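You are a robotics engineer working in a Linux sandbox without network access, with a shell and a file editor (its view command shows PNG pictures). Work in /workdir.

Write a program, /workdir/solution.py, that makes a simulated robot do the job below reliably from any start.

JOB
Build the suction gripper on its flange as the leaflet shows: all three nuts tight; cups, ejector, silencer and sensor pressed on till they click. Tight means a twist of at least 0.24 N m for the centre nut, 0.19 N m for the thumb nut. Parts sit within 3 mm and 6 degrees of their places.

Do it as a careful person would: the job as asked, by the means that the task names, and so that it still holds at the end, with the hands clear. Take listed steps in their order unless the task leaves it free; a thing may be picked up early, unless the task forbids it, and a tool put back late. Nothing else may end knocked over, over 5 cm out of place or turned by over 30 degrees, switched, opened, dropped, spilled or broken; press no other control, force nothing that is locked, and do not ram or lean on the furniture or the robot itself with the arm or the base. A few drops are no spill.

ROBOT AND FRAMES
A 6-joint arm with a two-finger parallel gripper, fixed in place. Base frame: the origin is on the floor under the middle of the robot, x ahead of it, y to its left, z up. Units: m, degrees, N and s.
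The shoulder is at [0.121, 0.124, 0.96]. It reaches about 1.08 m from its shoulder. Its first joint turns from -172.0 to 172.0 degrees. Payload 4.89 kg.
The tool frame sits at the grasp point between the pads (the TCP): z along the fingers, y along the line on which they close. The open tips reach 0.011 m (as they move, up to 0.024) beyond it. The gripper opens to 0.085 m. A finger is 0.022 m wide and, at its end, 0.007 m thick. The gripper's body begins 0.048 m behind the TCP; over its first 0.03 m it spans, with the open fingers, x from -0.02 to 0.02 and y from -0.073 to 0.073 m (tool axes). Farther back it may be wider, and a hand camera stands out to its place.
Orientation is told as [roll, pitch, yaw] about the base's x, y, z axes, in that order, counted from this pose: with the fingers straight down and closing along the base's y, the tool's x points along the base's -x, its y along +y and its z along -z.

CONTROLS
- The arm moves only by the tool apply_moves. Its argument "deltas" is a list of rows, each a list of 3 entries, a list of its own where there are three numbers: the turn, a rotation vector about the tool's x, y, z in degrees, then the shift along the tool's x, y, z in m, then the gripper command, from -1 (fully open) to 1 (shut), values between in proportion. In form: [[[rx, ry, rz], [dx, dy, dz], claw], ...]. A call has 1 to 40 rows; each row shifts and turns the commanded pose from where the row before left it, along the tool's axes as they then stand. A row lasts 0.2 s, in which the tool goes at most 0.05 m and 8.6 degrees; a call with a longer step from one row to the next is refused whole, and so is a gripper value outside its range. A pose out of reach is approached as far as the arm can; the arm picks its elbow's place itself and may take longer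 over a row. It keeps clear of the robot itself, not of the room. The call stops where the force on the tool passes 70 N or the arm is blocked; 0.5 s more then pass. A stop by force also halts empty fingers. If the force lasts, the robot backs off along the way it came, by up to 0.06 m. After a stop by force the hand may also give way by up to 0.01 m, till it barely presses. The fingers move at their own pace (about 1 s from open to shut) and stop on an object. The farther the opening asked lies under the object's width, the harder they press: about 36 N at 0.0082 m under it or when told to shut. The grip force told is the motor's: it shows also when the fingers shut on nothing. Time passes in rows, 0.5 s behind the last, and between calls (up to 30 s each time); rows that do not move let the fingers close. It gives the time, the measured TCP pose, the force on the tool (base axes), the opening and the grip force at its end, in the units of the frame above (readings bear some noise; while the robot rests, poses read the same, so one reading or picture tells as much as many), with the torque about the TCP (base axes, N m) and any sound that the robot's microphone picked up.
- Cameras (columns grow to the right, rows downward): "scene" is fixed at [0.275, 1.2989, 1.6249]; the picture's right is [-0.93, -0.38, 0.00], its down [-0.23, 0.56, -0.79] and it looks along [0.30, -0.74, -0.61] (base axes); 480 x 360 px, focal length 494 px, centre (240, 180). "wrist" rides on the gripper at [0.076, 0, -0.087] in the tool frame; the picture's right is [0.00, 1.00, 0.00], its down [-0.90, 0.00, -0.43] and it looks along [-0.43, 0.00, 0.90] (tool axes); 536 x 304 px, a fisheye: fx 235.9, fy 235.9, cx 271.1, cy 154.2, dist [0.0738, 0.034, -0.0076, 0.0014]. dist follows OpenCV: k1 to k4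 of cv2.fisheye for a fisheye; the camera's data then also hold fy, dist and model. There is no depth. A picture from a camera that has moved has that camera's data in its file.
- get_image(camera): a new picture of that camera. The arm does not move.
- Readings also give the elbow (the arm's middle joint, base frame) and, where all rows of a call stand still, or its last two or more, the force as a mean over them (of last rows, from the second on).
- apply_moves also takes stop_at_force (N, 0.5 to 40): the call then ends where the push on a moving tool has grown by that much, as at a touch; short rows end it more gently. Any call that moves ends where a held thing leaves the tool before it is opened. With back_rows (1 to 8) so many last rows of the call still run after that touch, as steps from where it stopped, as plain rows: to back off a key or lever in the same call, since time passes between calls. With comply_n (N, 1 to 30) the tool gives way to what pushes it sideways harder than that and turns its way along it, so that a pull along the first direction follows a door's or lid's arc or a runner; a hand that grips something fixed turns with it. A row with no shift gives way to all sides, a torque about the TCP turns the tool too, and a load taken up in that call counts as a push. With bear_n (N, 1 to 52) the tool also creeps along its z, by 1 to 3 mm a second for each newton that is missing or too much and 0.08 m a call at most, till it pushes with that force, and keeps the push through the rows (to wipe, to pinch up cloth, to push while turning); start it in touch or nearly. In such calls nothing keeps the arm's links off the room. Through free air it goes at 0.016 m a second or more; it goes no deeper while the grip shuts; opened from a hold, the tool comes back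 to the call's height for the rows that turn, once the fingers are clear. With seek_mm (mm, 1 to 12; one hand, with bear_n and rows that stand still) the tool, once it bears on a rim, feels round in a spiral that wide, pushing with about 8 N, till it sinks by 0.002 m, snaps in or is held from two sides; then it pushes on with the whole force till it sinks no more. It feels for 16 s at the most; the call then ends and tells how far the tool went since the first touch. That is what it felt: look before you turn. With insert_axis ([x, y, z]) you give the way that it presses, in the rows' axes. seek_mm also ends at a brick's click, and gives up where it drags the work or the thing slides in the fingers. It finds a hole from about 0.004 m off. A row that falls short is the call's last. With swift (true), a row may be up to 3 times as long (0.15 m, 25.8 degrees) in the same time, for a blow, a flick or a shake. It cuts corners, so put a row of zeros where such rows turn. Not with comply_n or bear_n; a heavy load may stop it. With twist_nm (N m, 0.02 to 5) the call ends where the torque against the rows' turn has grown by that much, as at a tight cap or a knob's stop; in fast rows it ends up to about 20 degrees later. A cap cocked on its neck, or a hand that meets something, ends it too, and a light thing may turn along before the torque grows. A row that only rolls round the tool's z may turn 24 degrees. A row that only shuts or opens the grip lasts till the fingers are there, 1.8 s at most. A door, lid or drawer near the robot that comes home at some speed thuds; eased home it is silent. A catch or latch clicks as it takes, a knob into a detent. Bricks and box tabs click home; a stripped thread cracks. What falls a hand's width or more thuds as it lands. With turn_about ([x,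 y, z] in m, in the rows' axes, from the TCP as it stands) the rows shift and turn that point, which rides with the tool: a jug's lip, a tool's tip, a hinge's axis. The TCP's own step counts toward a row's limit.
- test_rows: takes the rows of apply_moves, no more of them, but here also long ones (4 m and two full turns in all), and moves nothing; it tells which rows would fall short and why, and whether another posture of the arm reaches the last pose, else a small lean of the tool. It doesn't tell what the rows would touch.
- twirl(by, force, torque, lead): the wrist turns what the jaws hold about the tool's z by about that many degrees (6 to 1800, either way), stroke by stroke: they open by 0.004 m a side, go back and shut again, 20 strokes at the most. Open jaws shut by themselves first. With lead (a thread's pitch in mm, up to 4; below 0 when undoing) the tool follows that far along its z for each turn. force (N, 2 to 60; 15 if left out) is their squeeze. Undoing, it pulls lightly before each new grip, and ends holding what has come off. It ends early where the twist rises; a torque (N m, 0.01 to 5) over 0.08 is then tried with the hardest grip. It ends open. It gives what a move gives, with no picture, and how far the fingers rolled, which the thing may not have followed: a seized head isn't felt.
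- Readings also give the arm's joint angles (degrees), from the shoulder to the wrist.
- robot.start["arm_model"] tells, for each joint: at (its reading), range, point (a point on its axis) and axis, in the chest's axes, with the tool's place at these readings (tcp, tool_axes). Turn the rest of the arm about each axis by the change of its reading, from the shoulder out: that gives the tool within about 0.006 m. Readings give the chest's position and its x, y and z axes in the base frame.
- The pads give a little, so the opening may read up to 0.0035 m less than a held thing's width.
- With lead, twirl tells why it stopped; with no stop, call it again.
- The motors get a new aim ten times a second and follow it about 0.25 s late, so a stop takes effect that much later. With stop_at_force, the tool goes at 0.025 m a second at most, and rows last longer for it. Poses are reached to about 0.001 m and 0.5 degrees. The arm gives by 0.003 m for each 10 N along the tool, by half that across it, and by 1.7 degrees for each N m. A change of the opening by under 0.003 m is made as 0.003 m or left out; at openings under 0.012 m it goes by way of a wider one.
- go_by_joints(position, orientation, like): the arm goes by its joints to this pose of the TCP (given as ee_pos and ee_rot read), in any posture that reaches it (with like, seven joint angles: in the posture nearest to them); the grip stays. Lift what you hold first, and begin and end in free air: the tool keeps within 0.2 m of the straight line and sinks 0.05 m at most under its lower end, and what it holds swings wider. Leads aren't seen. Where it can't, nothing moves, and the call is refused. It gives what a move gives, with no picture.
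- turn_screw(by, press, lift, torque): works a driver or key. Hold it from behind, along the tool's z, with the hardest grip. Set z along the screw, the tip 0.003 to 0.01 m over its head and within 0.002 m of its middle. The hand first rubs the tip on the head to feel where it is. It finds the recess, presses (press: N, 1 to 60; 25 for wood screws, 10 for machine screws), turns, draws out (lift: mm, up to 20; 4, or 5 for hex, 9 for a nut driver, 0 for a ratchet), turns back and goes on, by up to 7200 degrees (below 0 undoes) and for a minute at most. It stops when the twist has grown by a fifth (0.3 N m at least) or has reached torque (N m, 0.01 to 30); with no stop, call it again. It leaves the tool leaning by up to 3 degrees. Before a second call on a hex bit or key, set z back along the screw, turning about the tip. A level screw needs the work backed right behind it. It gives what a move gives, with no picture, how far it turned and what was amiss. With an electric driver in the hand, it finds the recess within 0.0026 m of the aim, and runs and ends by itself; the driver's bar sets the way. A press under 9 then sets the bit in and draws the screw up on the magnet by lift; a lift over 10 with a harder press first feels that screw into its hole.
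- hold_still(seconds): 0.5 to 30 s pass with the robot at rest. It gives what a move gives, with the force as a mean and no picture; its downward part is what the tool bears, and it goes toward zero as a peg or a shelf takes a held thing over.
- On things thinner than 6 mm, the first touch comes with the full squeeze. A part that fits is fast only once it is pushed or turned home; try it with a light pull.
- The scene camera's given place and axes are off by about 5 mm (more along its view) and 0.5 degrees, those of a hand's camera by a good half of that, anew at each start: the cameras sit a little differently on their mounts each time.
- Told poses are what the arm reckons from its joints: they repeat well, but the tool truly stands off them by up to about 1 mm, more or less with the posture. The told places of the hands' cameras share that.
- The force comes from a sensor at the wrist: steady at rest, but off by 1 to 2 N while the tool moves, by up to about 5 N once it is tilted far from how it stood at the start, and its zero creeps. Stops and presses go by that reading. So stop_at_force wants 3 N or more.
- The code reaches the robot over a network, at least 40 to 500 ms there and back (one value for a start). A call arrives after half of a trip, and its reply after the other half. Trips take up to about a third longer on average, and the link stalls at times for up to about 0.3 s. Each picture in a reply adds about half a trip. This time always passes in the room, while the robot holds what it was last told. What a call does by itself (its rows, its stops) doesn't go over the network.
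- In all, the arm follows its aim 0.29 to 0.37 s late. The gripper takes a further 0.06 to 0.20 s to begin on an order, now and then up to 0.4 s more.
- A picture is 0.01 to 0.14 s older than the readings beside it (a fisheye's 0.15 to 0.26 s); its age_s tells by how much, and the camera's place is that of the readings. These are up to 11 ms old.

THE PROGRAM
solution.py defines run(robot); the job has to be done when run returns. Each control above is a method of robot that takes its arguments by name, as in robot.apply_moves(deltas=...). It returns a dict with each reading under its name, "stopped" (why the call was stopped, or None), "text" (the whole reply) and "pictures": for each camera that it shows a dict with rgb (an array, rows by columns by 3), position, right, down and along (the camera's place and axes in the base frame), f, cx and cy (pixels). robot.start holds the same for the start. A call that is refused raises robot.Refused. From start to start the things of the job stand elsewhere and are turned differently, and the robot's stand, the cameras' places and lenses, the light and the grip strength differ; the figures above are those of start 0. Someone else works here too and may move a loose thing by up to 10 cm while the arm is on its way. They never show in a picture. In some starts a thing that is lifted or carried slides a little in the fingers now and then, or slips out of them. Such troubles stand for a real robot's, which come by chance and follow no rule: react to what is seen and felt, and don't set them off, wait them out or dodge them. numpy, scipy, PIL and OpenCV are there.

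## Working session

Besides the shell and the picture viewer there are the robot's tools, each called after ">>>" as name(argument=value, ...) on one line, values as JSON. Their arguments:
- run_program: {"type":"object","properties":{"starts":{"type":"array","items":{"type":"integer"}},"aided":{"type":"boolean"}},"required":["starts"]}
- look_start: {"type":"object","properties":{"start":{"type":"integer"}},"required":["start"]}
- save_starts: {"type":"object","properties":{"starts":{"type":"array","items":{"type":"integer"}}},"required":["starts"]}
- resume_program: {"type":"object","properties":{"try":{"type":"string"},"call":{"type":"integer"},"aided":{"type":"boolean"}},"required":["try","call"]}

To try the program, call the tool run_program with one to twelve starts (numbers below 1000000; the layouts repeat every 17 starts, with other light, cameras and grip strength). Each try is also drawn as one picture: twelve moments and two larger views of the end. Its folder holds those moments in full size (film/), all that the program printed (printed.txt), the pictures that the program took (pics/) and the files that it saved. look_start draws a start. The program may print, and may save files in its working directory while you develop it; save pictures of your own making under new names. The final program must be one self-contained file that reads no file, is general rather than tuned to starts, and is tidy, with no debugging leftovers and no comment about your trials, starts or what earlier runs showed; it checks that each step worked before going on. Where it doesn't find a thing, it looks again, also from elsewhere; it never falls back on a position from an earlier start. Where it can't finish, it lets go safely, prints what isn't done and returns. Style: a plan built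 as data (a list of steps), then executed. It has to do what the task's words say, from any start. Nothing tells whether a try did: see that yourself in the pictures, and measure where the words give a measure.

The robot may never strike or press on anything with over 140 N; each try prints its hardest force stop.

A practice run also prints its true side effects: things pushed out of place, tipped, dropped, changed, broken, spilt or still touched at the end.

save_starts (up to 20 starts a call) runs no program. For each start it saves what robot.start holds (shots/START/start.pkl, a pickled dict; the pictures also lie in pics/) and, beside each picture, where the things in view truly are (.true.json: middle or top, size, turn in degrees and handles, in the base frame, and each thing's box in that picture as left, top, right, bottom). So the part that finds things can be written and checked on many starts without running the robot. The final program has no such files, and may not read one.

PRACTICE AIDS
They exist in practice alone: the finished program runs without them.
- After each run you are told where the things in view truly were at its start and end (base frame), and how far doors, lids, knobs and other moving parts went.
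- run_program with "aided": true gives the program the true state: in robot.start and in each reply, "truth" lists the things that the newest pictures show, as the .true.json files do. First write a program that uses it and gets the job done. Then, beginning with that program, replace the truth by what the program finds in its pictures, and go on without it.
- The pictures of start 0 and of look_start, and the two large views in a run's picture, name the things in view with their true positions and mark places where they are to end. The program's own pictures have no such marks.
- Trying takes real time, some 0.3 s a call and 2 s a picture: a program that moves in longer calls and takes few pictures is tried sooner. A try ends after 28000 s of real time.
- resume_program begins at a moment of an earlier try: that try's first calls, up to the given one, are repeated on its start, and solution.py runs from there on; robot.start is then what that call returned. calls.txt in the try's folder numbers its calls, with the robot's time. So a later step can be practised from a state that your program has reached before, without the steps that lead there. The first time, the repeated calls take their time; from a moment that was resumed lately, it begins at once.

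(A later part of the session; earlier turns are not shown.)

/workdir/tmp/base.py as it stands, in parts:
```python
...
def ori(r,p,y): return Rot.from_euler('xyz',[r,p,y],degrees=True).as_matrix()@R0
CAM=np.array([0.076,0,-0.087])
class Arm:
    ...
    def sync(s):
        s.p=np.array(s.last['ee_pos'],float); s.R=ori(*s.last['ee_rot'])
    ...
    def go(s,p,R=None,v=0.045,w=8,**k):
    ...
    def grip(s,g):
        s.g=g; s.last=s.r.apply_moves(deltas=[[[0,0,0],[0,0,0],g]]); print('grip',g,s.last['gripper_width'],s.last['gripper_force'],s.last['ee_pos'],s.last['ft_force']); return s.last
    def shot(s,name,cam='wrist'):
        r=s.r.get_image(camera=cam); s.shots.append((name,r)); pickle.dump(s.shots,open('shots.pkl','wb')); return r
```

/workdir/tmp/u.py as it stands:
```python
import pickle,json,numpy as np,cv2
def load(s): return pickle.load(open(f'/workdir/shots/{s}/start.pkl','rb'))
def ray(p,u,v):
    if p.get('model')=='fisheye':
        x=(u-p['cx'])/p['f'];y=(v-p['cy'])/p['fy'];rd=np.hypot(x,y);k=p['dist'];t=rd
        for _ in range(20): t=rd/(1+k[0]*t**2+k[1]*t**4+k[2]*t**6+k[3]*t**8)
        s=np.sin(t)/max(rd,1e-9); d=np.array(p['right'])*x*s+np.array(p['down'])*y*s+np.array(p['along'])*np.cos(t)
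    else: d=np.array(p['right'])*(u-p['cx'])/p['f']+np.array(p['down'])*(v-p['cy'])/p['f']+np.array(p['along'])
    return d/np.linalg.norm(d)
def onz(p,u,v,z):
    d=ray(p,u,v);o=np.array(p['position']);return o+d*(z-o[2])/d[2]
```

View /workdir/tmp/a.png

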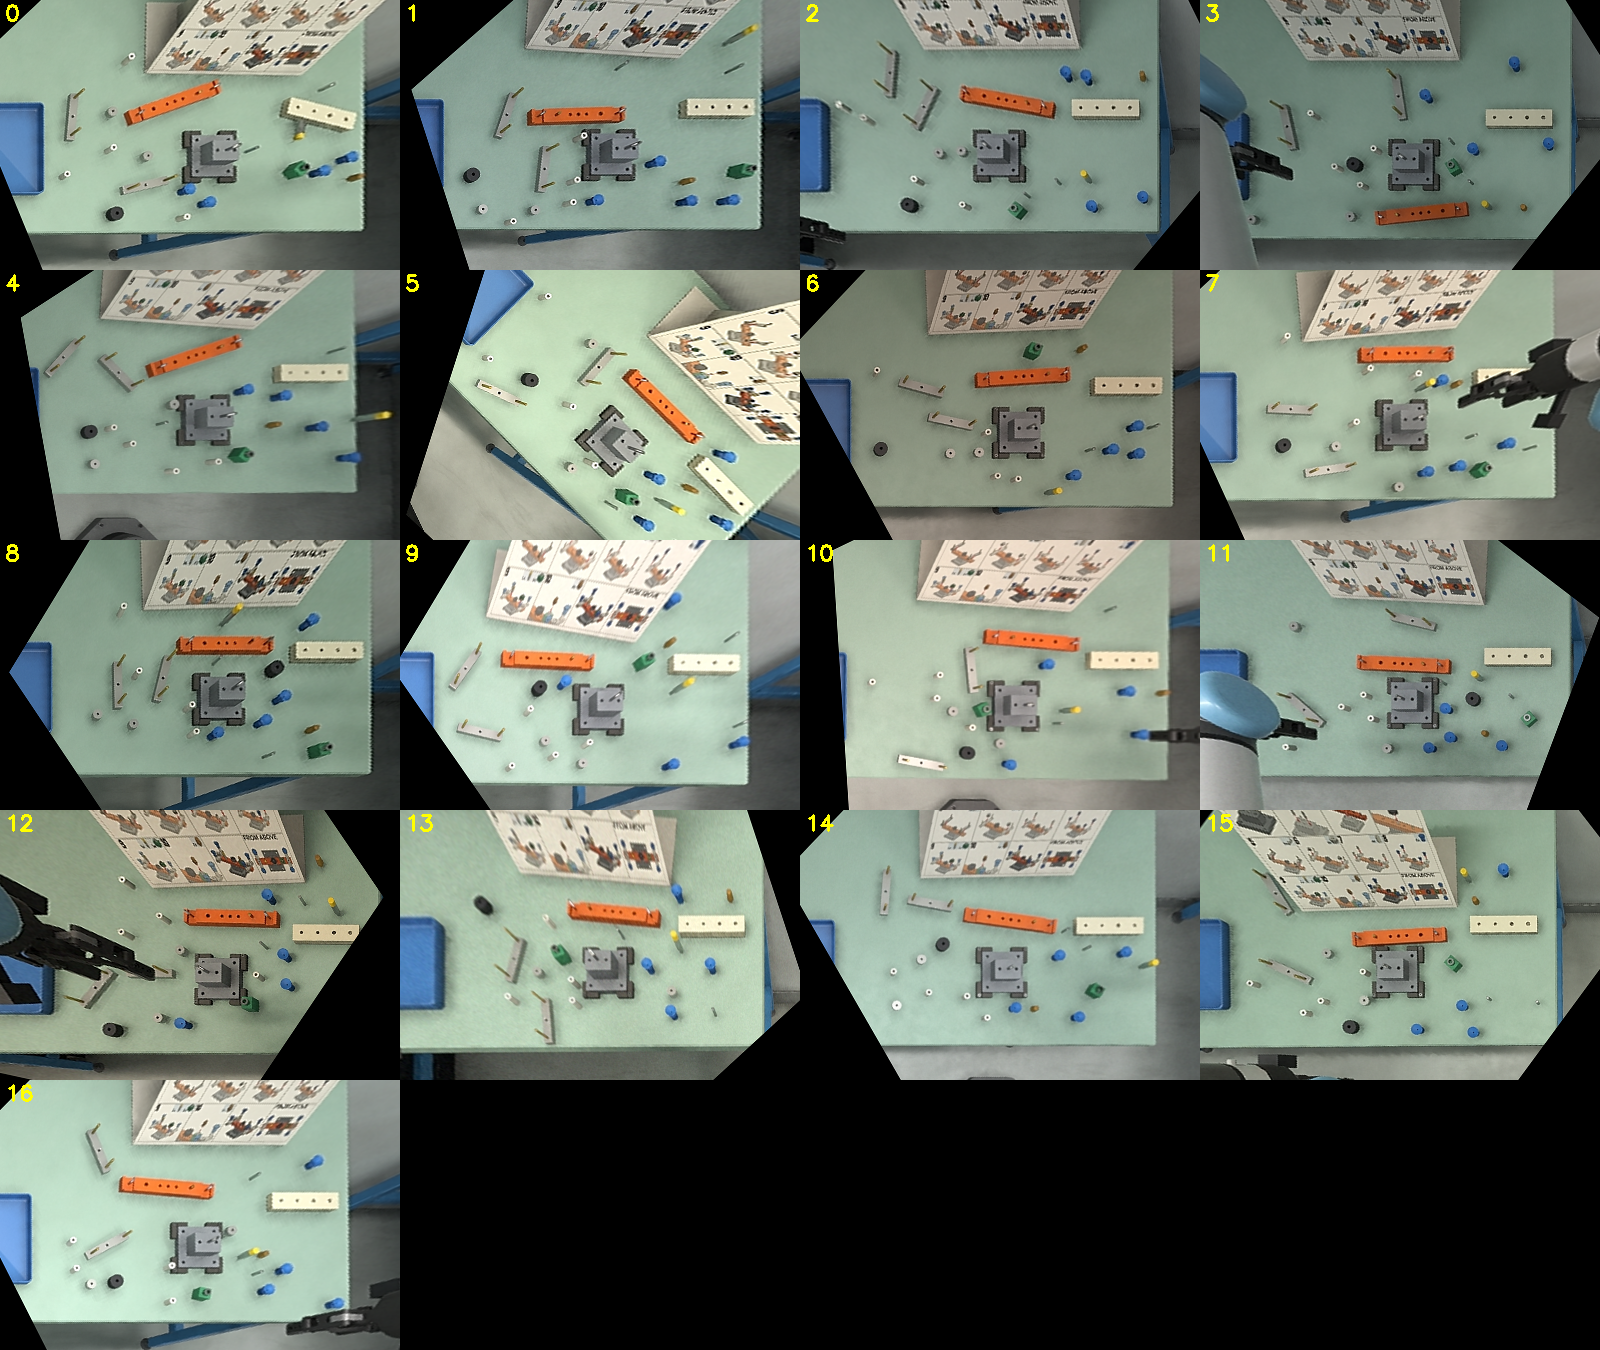

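View /workdir/tmp/wr0.png

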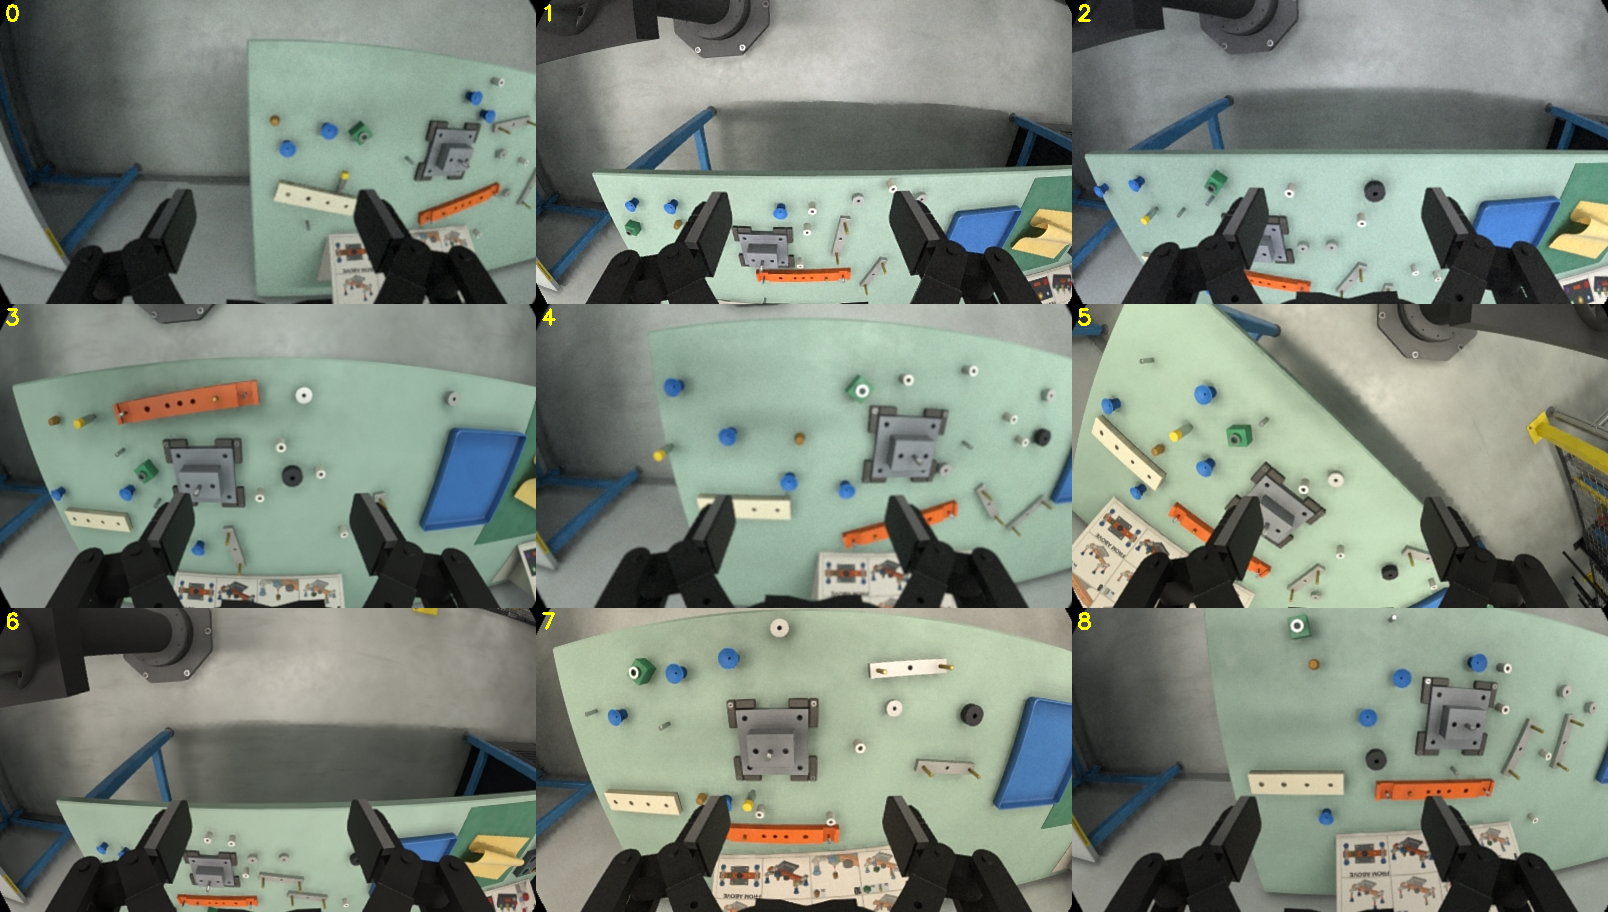

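```bash
cd /workdir; python3 -c "
import sys;sys.path.insert(0,'tmp')
from u import *
d=load(7);p=d['pictures']['wrist']
print('flange',onz(p,772-536,742-608,.752),'holder',onz(p,643-536,803-608,.76),'sensor',onz(p,748-536,805-608,.785),'sil',onz(p,701-536,799-608,.76),'ej',onz(p,634-536,672-608,.774))
for c in ('scene','wrist'):
  for t in json.load(open(f'shots/7/pics/000_{c}.true.json'))['things']:
    if c=='scene' or t['name'] in('vacuum ejector','silencer'): print(t['name'],t['centre'],t['yaw'])
"
cat tmp/base.py > solution.py; cat >> solution.py <<'E'
def look(a,name,P,yaw,pitch,dist,v=125):
    R=ori(0,pitch,yaw); ang=np.arctan2(.431,.902)+(v-154)/236.
    d=R@np.array([-np.sin(ang),0,np.cos(ang)])
    p=np.array(P)-d*dist-R@CAM
    a.go([a.p[0],a.p[1],max(a.p[2],0.88)]); a.go([p[0],p[1],max(p[2],0.88)],R); a.go(p,R); a.shot(name)
def run(robot):
    a=Arm(robot)
    a.go([0.55,0.0,0.9],ori(0,0,0))
    def show(t,r): print(t,r['ee_pos'],r['ee_rot'],r['ft_force'],r['gripper_width'],r['time_s'],r['stopped'])
    for i in range(2): show('zero',robot.apply_moves(deltas=[[[0,0,0],[0,0,0],-1]]))
    for i in range(6): show('x.3',robot.apply_moves(deltas=[[[0,0,0],[0.0003,0,0],-1]]))
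    for i in range(3): show('-x.6',robot.apply_moves(deltas=[[[0,0,0],[-0.0006,0,0],-1]]))
    for i in range(4): show('y.5',robot.apply_moves(deltas=[[[0,0,0],[0,0.0005,0],-1]]))
    for i in range(4):
        show('y40',robot.apply_moves(deltas=[[[0,0,0],[0,0.04*(-1)**i,0],-1]]))
        show('hold',robot.hold_still(seconds=0.5))
    a.last=robot.hold_still(seconds=0.5); a.sync()
    a.go([0.6,0.25,0.9],ori(0,0,0))
    for g in (-1,-0.5,-0.2,0,0.2,0.4,0.6,0.8,1):
        a.grip(g); a.shot(f'fing{g}')
E

```

```text
flange [ 0.63054285 -0.16756821  0.752     ] holder [ 0.75099188 -0.43879066  0.76      ] sensor [ 0.72695173 -0.20948712  0.785     ] sil [ 0.73500068 -0.3046705   0.76      ] ej [ 0.5065857  -0.36991531  0.774     ]
dowel pin [0.567, -0.505, 0.754] -150.0
dowel pin [0.6, -0.347, 0.754] -25.0
gripper beam [0.827, -0.174, 0.757] -90.0
cross arm [0.679, 0.141, 0.762] -3.0
spacer sleeve [0.767, -0.197, 0.752] 162.0
spacer sleeve [0.638, -0.029, 0.752] -157.0
cross arm [0.513, 0.04, 0.762] -172.0
spacer sleeve [0.783, -0.068, 0.752] 74.0
spacer sleeve [0.872, 0.155, 0.752] 127.0
centre nut [0.578, 0.164, 0.751] 97.0
thumb nut [0.576, 0.021, 0.748] 147.0
suction cup [0.503, -0.221, 0.753] -28.0
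suction cup [0.517, -0.308, 0.753] -173.0
thumb nut [0.464, -0.149, 0.748] 175.0
suction cup [0.749, -0.262, 0.753] -37.0
suction cup [0.577, -0.441, 0.753] -159.0
```

```bash
cd /workdir; cat >> solution.py <<'E'
    def touch(name,x,y,ztop,g,yaw=0):
        a.go([a.p[0],a.p[1],0.87]); a.g=g; a.go([x,y,0.87],ori(0,0,yaw)); a.grip(g); a.go([x,y,ztop+0.03])
        r=robot.apply_moves(deltas=[[[0,0,0],[0,0,0.001],g]]*35,stop_at_force=4); show('TOUCH '+name+str(g),r)
        a.last=robot.hold_still(seconds=0.5); show('  held',a.last); a.sync(); a.go([x,y,0.87])
    for g in (1,0.8,0.6,0.4,0.2,0,-0.4,-1): touch('table',0.6,0.25,0.74,g)
    F=np.array([0.6305,-0.1676,0.78])
    touch('plate',F[0]-0.044,F[1],0.76,1,90)
    touch('block',F[0]-0.018,F[1],0.79,1,90)
    touch('stud',F[0],F[1],0.82,1,90)
    touch('beam',0.827,-0.174,0.76,1,0)
    touch('arm',0.679,0.141,0.755,1,0)
    touch('holder',0.751,-0.4388,0.765,1,0)
    a.grip(-1)
    for yaw in (-120,-60,0,60,120): look(a,f'flange{yaw}',F,yaw,0,0.19)
    look(a,'flangeS0',F,0,-35,0.17); look(a,'flangeS90',F,90,-35,0.17); look(a,'flangeT',F,0,18,0.2)
    for n,P,yaws in (('beamL',[0.827,-0.09,0.756],(0,)),('beamM',[0.827,-0.174,0.756],(0,)),('beamR',[0.827,-0.26,0.756],(0,)),('sensor',[0.727,-0.2095,0.765],(60,)),('sil',[0.735,-0.3047,0.752],(0,)),('holder',[0.751,-0.4388,0.76],(0,)),
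        ('pin',[0.6,-0.347,0.754],(0,)),('ej',[0.5066,-0.37,0.757],(0,)),('cup',[0.503,-0.221,0.753],(0,)),('thumb',[0.576,0.021,0.748],(0,)),('sleeve',[0.638,-0.029,0.752],(0,)),('arm',[0.679,0.141,0.755],(0,)),('nut',[0.578,0.164,0.751],(0,))):
        look(a,n+'T',P,yaws[0],0,0.16); look(a,n+'S',P,yaws[0],-42,0.135,100)
    a.go([a.p[0],a.p[1],0.95])
E
```

```text
(no output)
```

>>> run_program(starts=[7])

```text
start 7: the program ran to its end; ended at 362 s after 280 calls; force stops 0; side effects: none; picture: runs/004_start7/film.png
truly, at the start (base frame, m): dowel pin middle [0.567, -0.505, 0.754], turned -150.0 degrees; dowel pin middle [0.6, -0.347, 0.754], turned -25.0 degrees; gripper beam middle [0.827, -0.174, 0.757], turned -90.0 degrees; cross arm middle [0.679, 0.141, 0.762], turned -3.0 degrees; spacer sleeve middle [0.767, -0.197, 0.752], turned 162.0 degrees; spacer sleeve middle [0.638, -0.029, 0.752], turned -157.0 degrees; cross arm middle [0.513, 0.04, 0.762], turned -172.0 degrees; spacer sleeve middle [0.783, -0.068, 0.752], turned 74.0 degrees; spacer sleeve middle [0.872, 0.155, 0.752], turned 127.0 degrees; centre nut middle [0.578, 0.164, 0.751], turned 97.0 degrees; thumb nut middle [0.576, 0.021, 0.748], turned 147.0 degrees; suction cup middle [0.503, -0.221, 0.753], turned -28.0 degrees; suction cup middle [0.517, -0.308, 0.753], turned -173.0 degrees; thumb nut middle [0.464, -0.149, 0.748], turned 175.0 degrees; suction cup middle [0.749, -0.262, 0.753], turned -37.0 degrees; suction cup middle [0.577, -0.441, 0.753], turned -159.0 degrees
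truly, at the end (base frame, m): gripper beam middle [0.827, -0.174, 0.757], turned -90.0 degrees; cross arm middle [0.679, 0.141, 0.762], turned -3.0 degrees; spacer sleeve middle [0.767, -0.197, 0.752], turned 162.0 degrees; spacer sleeve middle [0.638, -0.029, 0.752], turned -157.0 degrees; cross arm middle [0.513, 0.04, 0.762], turned -172.0 degrees; spacer sleeve middle [0.783, -0.068, 0.752], turned 74.0 degrees; spacer sleeve middle [0.872, 0.155, 0.752], turned 127.0 degrees; centre nut middle [0.578, 0.164, 0.751], turned 97.0 degrees; thumb nut middle [0.576, 0.021, 0.748], turned 147.0 degrees; suction cup middle [0.517, -0.308, 0.753], turned -173.0 degrees; suction cup middle [0.749, -0.262, 0.753], turned -37.0 degrees; suction cup middle [0.577, -0.441, 0.753], turned -159.0 degrees; vacuum ejector middle [0.508, -0.373, 0.757], turned 137.0 degrees; silencer middle [0.742, -0.308, 0.752], turned 168.0 degrees; part sensor middle [0.732, -0.21, 0.765], turned -7.0 degrees; blue tray middle [0.655, 0.401, 0.752], turned -90.0 degrees
[0.6014, 0.0218, 0.8128] [0.2, 0.1, 0.1] [-0.1, 0.0, 0.8] 0.0853 None 328.0 []
go [0.6014 0.0218 0.88  ] -> [0.6012, 0.022, 0.8801] [0.2, 0.0, 0.1] [-0.4, 0.3, 0.3] 0.0853 None 329.4 []
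go [0.5809 0.021  0.88  ] -> [0.5812, 0.0205, 0.8804] [-0.2, -41.9, 0.1] [2.4, 0.5, 2.4] 0.0853 None 331.4 []
go [0.5809 0.021  0.8127] -> [0.5809, 0.0213, 0.8125] [-0.2, -41.9, 0.1] [2.2, 0.3, 2.3] 0.0853 None 332.6 []
go [0.5809 0.0213 0.88  ] -> [0.5803, 0.0208, 0.8796] [-0.1, -41.9, 0.1] [2.3, 0.7, 1.8] 0.0853 None 334.1 []
go [ 0.6632 -0.029   0.88  ] -> [0.6632, -0.0286, 0.8799] [0.2, -0.3, 0.0] [-0.1, 0.2, 0.7] 0.0853 None 336.0 []
go [ 0.6632 -0.029   0.8167] -> [0.6637, -0.0293, 0.8175] [0.0, 0.2, 0.0] [0.1, -0.3, 0.7] 0.0853 None 337.2 []
go [ 0.6637 -0.0293  0.88  ] -> [0.6631, -0.0289, 0.8789] [0.0, 0.1, 0.0] [0.2, -0.1, 0.3] 0.0853 None 338.6 []
go [ 0.6429 -0.029   0.88  ] -> [0.6435, -0.029, 0.8808] [-0.1, -41.7, 0.0] [2.7, 0.6, 2.0] 0.0853 None 340.6 []
go [ 0.6429 -0.029   0.8167] -> [0.6422, -0.0287, 0.8168] [0.2, -42.2, -0.2] [2.1, 0.9, 2.0] 0.0853 None 341.8 []
go [ 0.6422 -0.0287  0.88  ] -> [0.6428, -0.0291, 0.8798] [0.2, -42.2, -0.3] [2.0, 0.5, 1.8] 0.0853 None 343.2 []
go [0.7042 0.141  0.88  ] -> [0.7029, 0.1423, 0.8795] [-0.3, 0.0, 0.4] [0.0, 0.5, 0.3] 0.0853 None 345.2 []
go [0.7042 0.141  0.8197] -> [0.705, 0.1407, 0.8198] [0.3, 0.2, -0.1] [0.4, 0.3, 0.3] 0.0853 None 346.4 []
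go [0.705  0.1407 0.88  ] -> [0.7043, 0.1406, 0.8802] [0.3, 0.0, -0.1] [-0.2, 0.2, 0.3] 0.0853 None 347.8 []
go [0.6839 0.141  0.88  ] -> [0.6839, 0.1407, 0.8803] [-0.1, -41.8, 0.0] [2.3, 0.8, 2.0] 0.0853 None 349.8 []
go [0.6839 0.141  0.8197] -> [0.6841, 0.1412, 0.8195] [0.2, -42.4, -0.1] [2.2, 0.3, 2.2] 0.0853 None 351.0 []
go [0.6841 0.1412 0.88  ] -> [0.6845, 0.1423, 0.8795] [0.2, -42.4, -0.1] [2.3, 0.5, 2.0] 0.0853 None 352.4 []
go [0.6032 0.164  0.88  ] -> [0.6026, 0.1636, 0.8804] [-0.2, 0.3, 0.1] [0.1, 0.3, 0.6] 0.0853 None 354.4 []
go [0.6032 0.164  0.8157] -> [0.6039, 0.164, 0.8154] [0.0, 0.0, 0.1] [0.0, -0.1, 0.3] 0.0853 None 355.6 []
go [0.6039 0.164  0.88  ] -> [0.604, 0.1639, 0.8807] [0.0, -0.2, 0.1] [-0.2, 0.0, 0.1] 0.0853 None 357.1 []
go [0.5829 0.164  0.88  ] -> [0.5824, 0.1639, 0.8796] [-0.2, -41.9, 0.0] [2.4, 1.1, 2.5] 0.0853 None 359.1 []
go [0.5829 0.164  0.8157] -> [0.5827, 0.164, 0.8158] [0.0, -42.2, -0.2] [2.5, 1.4, 2.2] 0.0853 None 360.3 []
go [0.5827 0.164  0.95  ] -> [0.5828, 0.1635, 0.9496] [0.0, -42.2, -0.2] [2.1, 1.0, 1.5] 0.0853 None 361.9 []
```

```bash
cd /workdir; ls runs; grep -v '^go' runs/004*/printed.txt | cut -c1-150
```

```text
002_start1
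003_start0
004_start7
zero [0.5501, 0.0001, 0.8998] [0.0, 0.1, 0.0] [-0.5, 0.2, 0.6] 0.0853 2.5 None
zero [0.5501, 0.0001, 0.8998] [0.0, 0.1, 0.0] [-0.3, 0.1, 0.7] 0.0853 3.5 None
x.3 [0.5501, 0.0001, 0.8998] [0.0, 0.1, 0.0] [-0.4, 0.3, 0.6] 0.0853 4.5 None
x.3 [0.5501, 0.0001, 0.8998] [0.0, 0.1, 0.0] [-0.2, 0.5, 0.7] 0.0853 5.5 None
x.3 [0.5495, -0.0004, 0.8999] [0.0, 0.1, 0.0] [-0.5, -0.1, 0.6] 0.0853 6.5 None
x.3 [0.549, 0.0007, 0.8999] [0.0, 0.1, 0.0] [-0.6, 0.2, 0.6] 0.0853 7.5 None
x.3 [0.549, 0.0007, 0.8999] [0.0, 0.1, 0.0] [-0.5, 0.2, 0.4] 0.0853 8.5 None
x.3 [0.548, 0.0003, 0.9] [0.0, 0.1, 0.0] [-0.5, 0.1, 0.8] 0.0853 9.5 None
-x.6 [0.5491, 0.0005, 0.8998] [0.0, 0.1, 0.0] [-0.2, 0.3, 0.7] 0.0853 10.5 None
-x.6 [0.5491, 0.0005, 0.8998] [0.0, 0.1, 0.0] [-0.3, 0.4, 0.5] 0.0853 11.5 None
-x.6 [0.5505, 0.0001, 0.9] [0.0, 0.1, 0.0] [-0.3, 0.5, 0.4] 0.0853 12.5 None
y.5 [0.5504, 0.0001, 0.9] [0.0, 0.1, 0.0] [-0.5, 0.6, 0.6] 0.0853 13.5 None
y.5 [0.5497, 0.0011, 0.9001] [0.0, 0.1, 0.0] [-0.3, 0.0, 0.5] 0.0853 14.5 None
y.5 [0.5497, 0.001, 0.9001] [0.0, 0.1, 0.0] [-0.3, 0.0, 0.5] 0.0853 15.5 None
y.5 [0.5502, 0.0023, 0.9] [0.0, 0.1, 0.0] [-0.4, -0.2, 0.2] 0.0853 16.5 None
y40 [0.5496, 0.0418, 0.9001] [-0.1, 0.1, -0.1] [0.0, 0.0, 0.5] 0.0853 17.5 None
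hold [0.5496, 0.0416, 0.9001] [0.0, 0.1, 0.0] [0.1, 0.1, 0.6] 0.0853 18.6 None
y40 [0.5502, 0.0023, 0.9002] [0.2, 0.1, 0.0] [-1.0, 0.7, -0.1] 0.0853 19.6 None
hold [0.5502, 0.0023, 0.9002] [0.0, 0.1, 0.0] [-0.9, 0.6, 0.4] 0.0853 20.7 None
y40 [0.5499, 0.0424, 0.8999] [-0.1, 0.1, -0.1] [-0.1, 0.7, 0.0] 0.0853 21.8 None
hold [0.5499, 0.0423, 0.8999] [0.0, 0.1, 0.0] [-0.3, 0.1, 0.4] 0.0853 22.9 None
y40 [0.5496, 0.0028, 0.9] [0.2, 0.1, 0.0] [-0.7, -0.3, 0.8] 0.0853 23.9 None
hold [0.5497, 0.0028, 0.8999] [0.0, 0.1, 0.0] [-0.4, 0.3, 0.6] 0.0853 25.0 None
grip -1 0.0853 0.0 [0.6006, 0.2494, 0.9001] [-0.3, 0.2, 0.1]
grip -0.5 0.0644 0.1 [0.6006, 0.2494, 0.9001] [-0.3, -0.2, 0.1]
grip -0.2 0.0511 0.0 [0.6006, 0.2494, 0.9001] [-0.2, -0.1, 0.2]
grip 0 0.0425 0.0 [0.6006, 0.2494, 0.9001] [-0.1, 0.1, -0.1]
grip 0.2 0.0346 0.0 [0.6006, 0.2494, 0.9001] [0.0, 0.1, 0.0]
grip 0.4 0.0252 0.1 [0.6006, 0.2494, 0.9001] [-0.1, -0.1, 0.2]
grip 0.6 0.0173 0.1 [0.6006, 0.2494, 0.9001] [-0.1, 0.2, 0.0]
grip 0.8 0.0086 0.1 [0.6006, 0.2494, 0.9001] [-0.4, -0.2, 0.1]
grip 1 0.0 30.0 [0.6006, 0.2494, 0.9001] [-0.1, -0.2, 0.3]
grip 1 0.0 29.3 [0.6001, 0.25, 0.8704] [-0.2, -0.1, 0.1]
TOUCH table1 [0.5999, 0.2498, 0.7633] [0.1, -0.1, 0.0] [0.1, 0.6, 1.1] 0.0 48.6 stopped in row 10: the force on the tool changed by as much as was ask
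  held [0.5999, 0.2498, 0.7633] [0.1, -0.2, 0.0] [-0.1, 0.3, 0.6] 0.0 49.8 None
grip 0.8 0.0079 0.2 [0.6, 0.2498, 0.8701] [-0.3, 0.4, 0.0]
TOUCH table0.8 [0.5998, 0.2504, 0.7638] [0.1, 0.1, 0.0] [0.5, 0.7, 1.0] 0.0079 58.8 stopped in row 10: the force on the tool changed by as much as was
  held [0.5998, 0.2504, 0.7638] [0.1, 0.1, 0.0] [0.3, 0.8, 0.8] 0.0079 60.0 None
grip 0.6 0.0169 0.1 [0.6001, 0.2495, 0.8701] [-0.4, 0.6, 0.2]
TOUCH table0.6 [0.601, 0.2496, 0.7639] [0.1, 0.1, 0.0] [0.1, 0.4, 0.7] 0.0169 69.0 stopped in row 10: the force on the tool changed by as much as was 
  held [0.601, 0.2496, 0.7639] [0.1, 0.1, 0.0] [0.0, 0.5, 0.7] 0.0169 70.1 None
grip 0.4 0.0259 0.0 [0.6004, 0.2502, 0.8698] [-0.6, 0.3, 0.0]
TOUCH table0.4 [0.6, 0.2498, 0.7633] [-0.3, -0.1, 0.0] [0.1, 0.2, 0.6] 0.0259 79.1 stopped in row 9: the force on the tool changed by as much as was a
  held [0.6, 0.2498, 0.7633] [-0.4, -0.1, 0.0] [-0.1, 0.3, 0.8] 0.0259 80.2 None
grip 0.2 0.0338 0.0 [0.6007, 0.2502, 0.8703] [-0.2, 0.3, 0.1]
TOUCH table0.2 [0.5996, 0.2501, 0.7627] [0.0, 0.1, 0.0] [0.7, 0.6, 0.8] 0.0338 89.5 stopped in row 11: the force on the tool changed by as much as was
  held [0.5996, 0.2501, 0.7627] [0.1, 0.1, 0.0] [0.2, 0.4, 0.7] 0.0338 90.6 None
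grip 0 0.0428 0.1 [0.5997, 0.2502, 0.8708] [-0.4, 0.3, 0.0]
TOUCH table0 [0.6007, 0.2497, 0.7618] [0.0, 0.1, 0.0] [-0.1, 0.5, 0.6] 0.0428 100.0 stopped in row 12: the force on the tool changed by as much as was
  held [0.6007, 0.2497, 0.7618] [0.1, 0.1, 0.0] [-0.2, 0.4, 0.4] 0.0428 101.2 None
grip -0.4 0.0601 0.1 [0.5996, 0.2501, 0.8701] [-0.1, 0.5, 0.1]
TOUCH table-0.4 [0.6011, 0.2498, 0.7585] [0.1, -0.1, 0.0] [0.3, 0.9, 1.0] 0.0601 111.2 stopped in row 15: the force on the tool changed by as much as 
  held [0.6011, 0.2498, 0.7585] [0.1, -0.1, 0.0] [0.0, 0.7, 0.8] 0.0601 112.4 None
grip -1 0.085 0.0 [0.6004, 0.2504, 0.87] [-0.3, 0.0, 0.2]
TOUCH table-1 [0.6002, 0.2495, 0.7741] [0.8, 0.1, 0.2] [0.4, 0.2, 4.6] 0.0857 120.3 stopped in row 4: the force on the tool changed by as much as was 
  held [0.6001, 0.2496, 0.7744] [0.4, -0.1, 0.1] [1.1, 0.4, 4.8] 0.0857 121.4 None
grip 1 0.0 28.9 [0.5839, -0.1675, 0.8715] [0.0, 0.3, 0.0]
TOUCH plate1 [0.5868, -0.1688, 0.7774] [0.0, 0.0, 89.7] [0.1, 0.2, 0.8] 0.0 133.1 stopped in row 16: the force on the tool changed by as much as was a
  held [0.5868, -0.1688, 0.7774] [0.0, 0.0, 89.7] [-0.1, 0.4, 0.4] 0.0 134.3 None
grip 1 0.0 29.4 [0.6124, -0.1676, 0.8697] [-0.5, 0.2, 0.6]
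TOUCH block1 [0.6128, -0.1678, 0.8075] [0.1, 0.0, 90.2] [-0.2, 0.0, 0.6] 0.0 143.6 stopped in row 16: the force on the tool changed by as much as was 
  held [0.6128, -0.1678, 0.8075] [0.0, 0.0, 90.2] [-0.2, 0.1, 0.5] 0.0 144.7 None
grip 1 0.0 29.0 [0.6299, -0.1678, 0.8695] [-0.8, 0.5, 0.1]
TOUCH stud1 [0.6309, -0.1677, 0.8374] [0.0, 0.0, 89.7] [0.7, 0.5, 0.6] 0.0 153.8 stopped in row 17: the force on the tool changed by as much as was as
  held [0.6309, -0.1676, 0.8374] [0.0, 0.0, 89.7] [0.5, 0.5, 0.5] 0.0 155.0 None
grip 1 0.0 29.3 [0.8261, -0.1734, 0.8701] [-0.4, 0.2, 0.0]
TOUCH beam1 [0.8283, -0.1739, 0.7791] [-0.1, 0.3, 0.4] [0.1, 0.5, 1.0] 0.0 165.9 stopped in row 15: the force on the tool changed by as much as was as
  held [0.8283, -0.1739, 0.7791] [-0.1, 0.3, 0.4] [-0.3, 0.2, 0.8] 0.0 167.1 None
grip 1 0.0 28.8 [0.6805, 0.1417, 0.8691] [-0.1, 0.1, 0.6]
TOUCH arm1 [0.6788, 0.1411, 0.7754] [-0.1, -0.5, 0.0] [0.2, 0.5, 0.8] 0.0 177.8 stopped in row 13: the force on the tool changed by as much as was ask
  held [0.6788, 0.1411, 0.7754] [-0.1, -0.5, 0.0] [0.3, 0.8, 0.5] 0.0 178.9 None
grip 1 0.0 29.9 [0.7481, -0.4399, 0.8693] [-0.3, 0.3, 0.3]
TOUCH holder1 [0.7511, -0.4386, 0.7793] [0.1, 0.1, -0.4] [0.0, -0.3, 1.1] 0.0 191.5 stopped in row 19: the force on the tool changed by as much as was
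  held [0.7511, -0.4386, 0.7793] [0.1, 0.1, -0.4] [0.0, -0.1, 0.9] 0.0 192.6 None
grip -1 0.0853 0.1 [0.7509, -0.4389, 0.8693] [-0.6, 0.5, 0.1]
```

```bash
cd /workdir; python3 -c "
import pickle,numpy as np,cv2
S=pickle.load(open('runs/004_start7/shots.pkl','rb'))
D={n:r['pictures']['wrist']['rgb'] for n,r in S}
ns=[n for n in D if n.startswith('flange')]
m=[cv2.resize(D[n][0:270,120:420,::-1],None,fx=1.35,fy=1.35,interpolation=cv2.INTER_CUBIC) for n in ns]
m2=[cv2.resize(D[n][34:304,120:420,::-1],None,fx=1.35,fy=1.35,interpolation=cv2.INTER_CUBIC) for n in ['fing0','fing0.4','fing0.8','fing1']]
cv2.imwrite('tmp/a.png',np.vstack([np.hstack(m[:4]),np.hstack(m[4:]),np.hstack(m2)]))
ns=['sensor','sil','pin','ej','cup','thumb','sleeve','nut']
t=[cv2.resize(D[n+'T'][80:170,226:316,::-1][::-1,::-1],None,fx=4.4,fy=4.4,interpolation=cv2.INTER_CUBIC) for n in ns]
s=[cv2.resize(D[n+'S'][52:142,226:316,::-1][::-1,::-1],None,fx=4.4,fy=4.4,interpolation=cv2.INTER_CUBIC) for n in ns]
cv2.imwrite('tmp/b.png',np.vstack([np.hstack(t[:4]),np.hstack(s[:4]),np.hstack(t[4:]),np.hstack(s[4:])]))
ns=['beamL','beamR','arm']
t=[cv2.resize(D[n+'T'][70:190,140:400,::-1][::-1,::-1],None,fx=3,fy=3,interpolation=cv2.INTER_CUBIC) for n in ns]
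s=[cv2.resize(D[n+'S'][40:160,140:400,::-1][::-1,::-1],None,fx=3,fy=3,interpolation=cv2.INTER_CUBIC) for n in ns]
cv2.imwrite('tmp/c.png',np.hstack([np.vstack(t),np.vstack(s)]))
"
```

```text
(no output)
```

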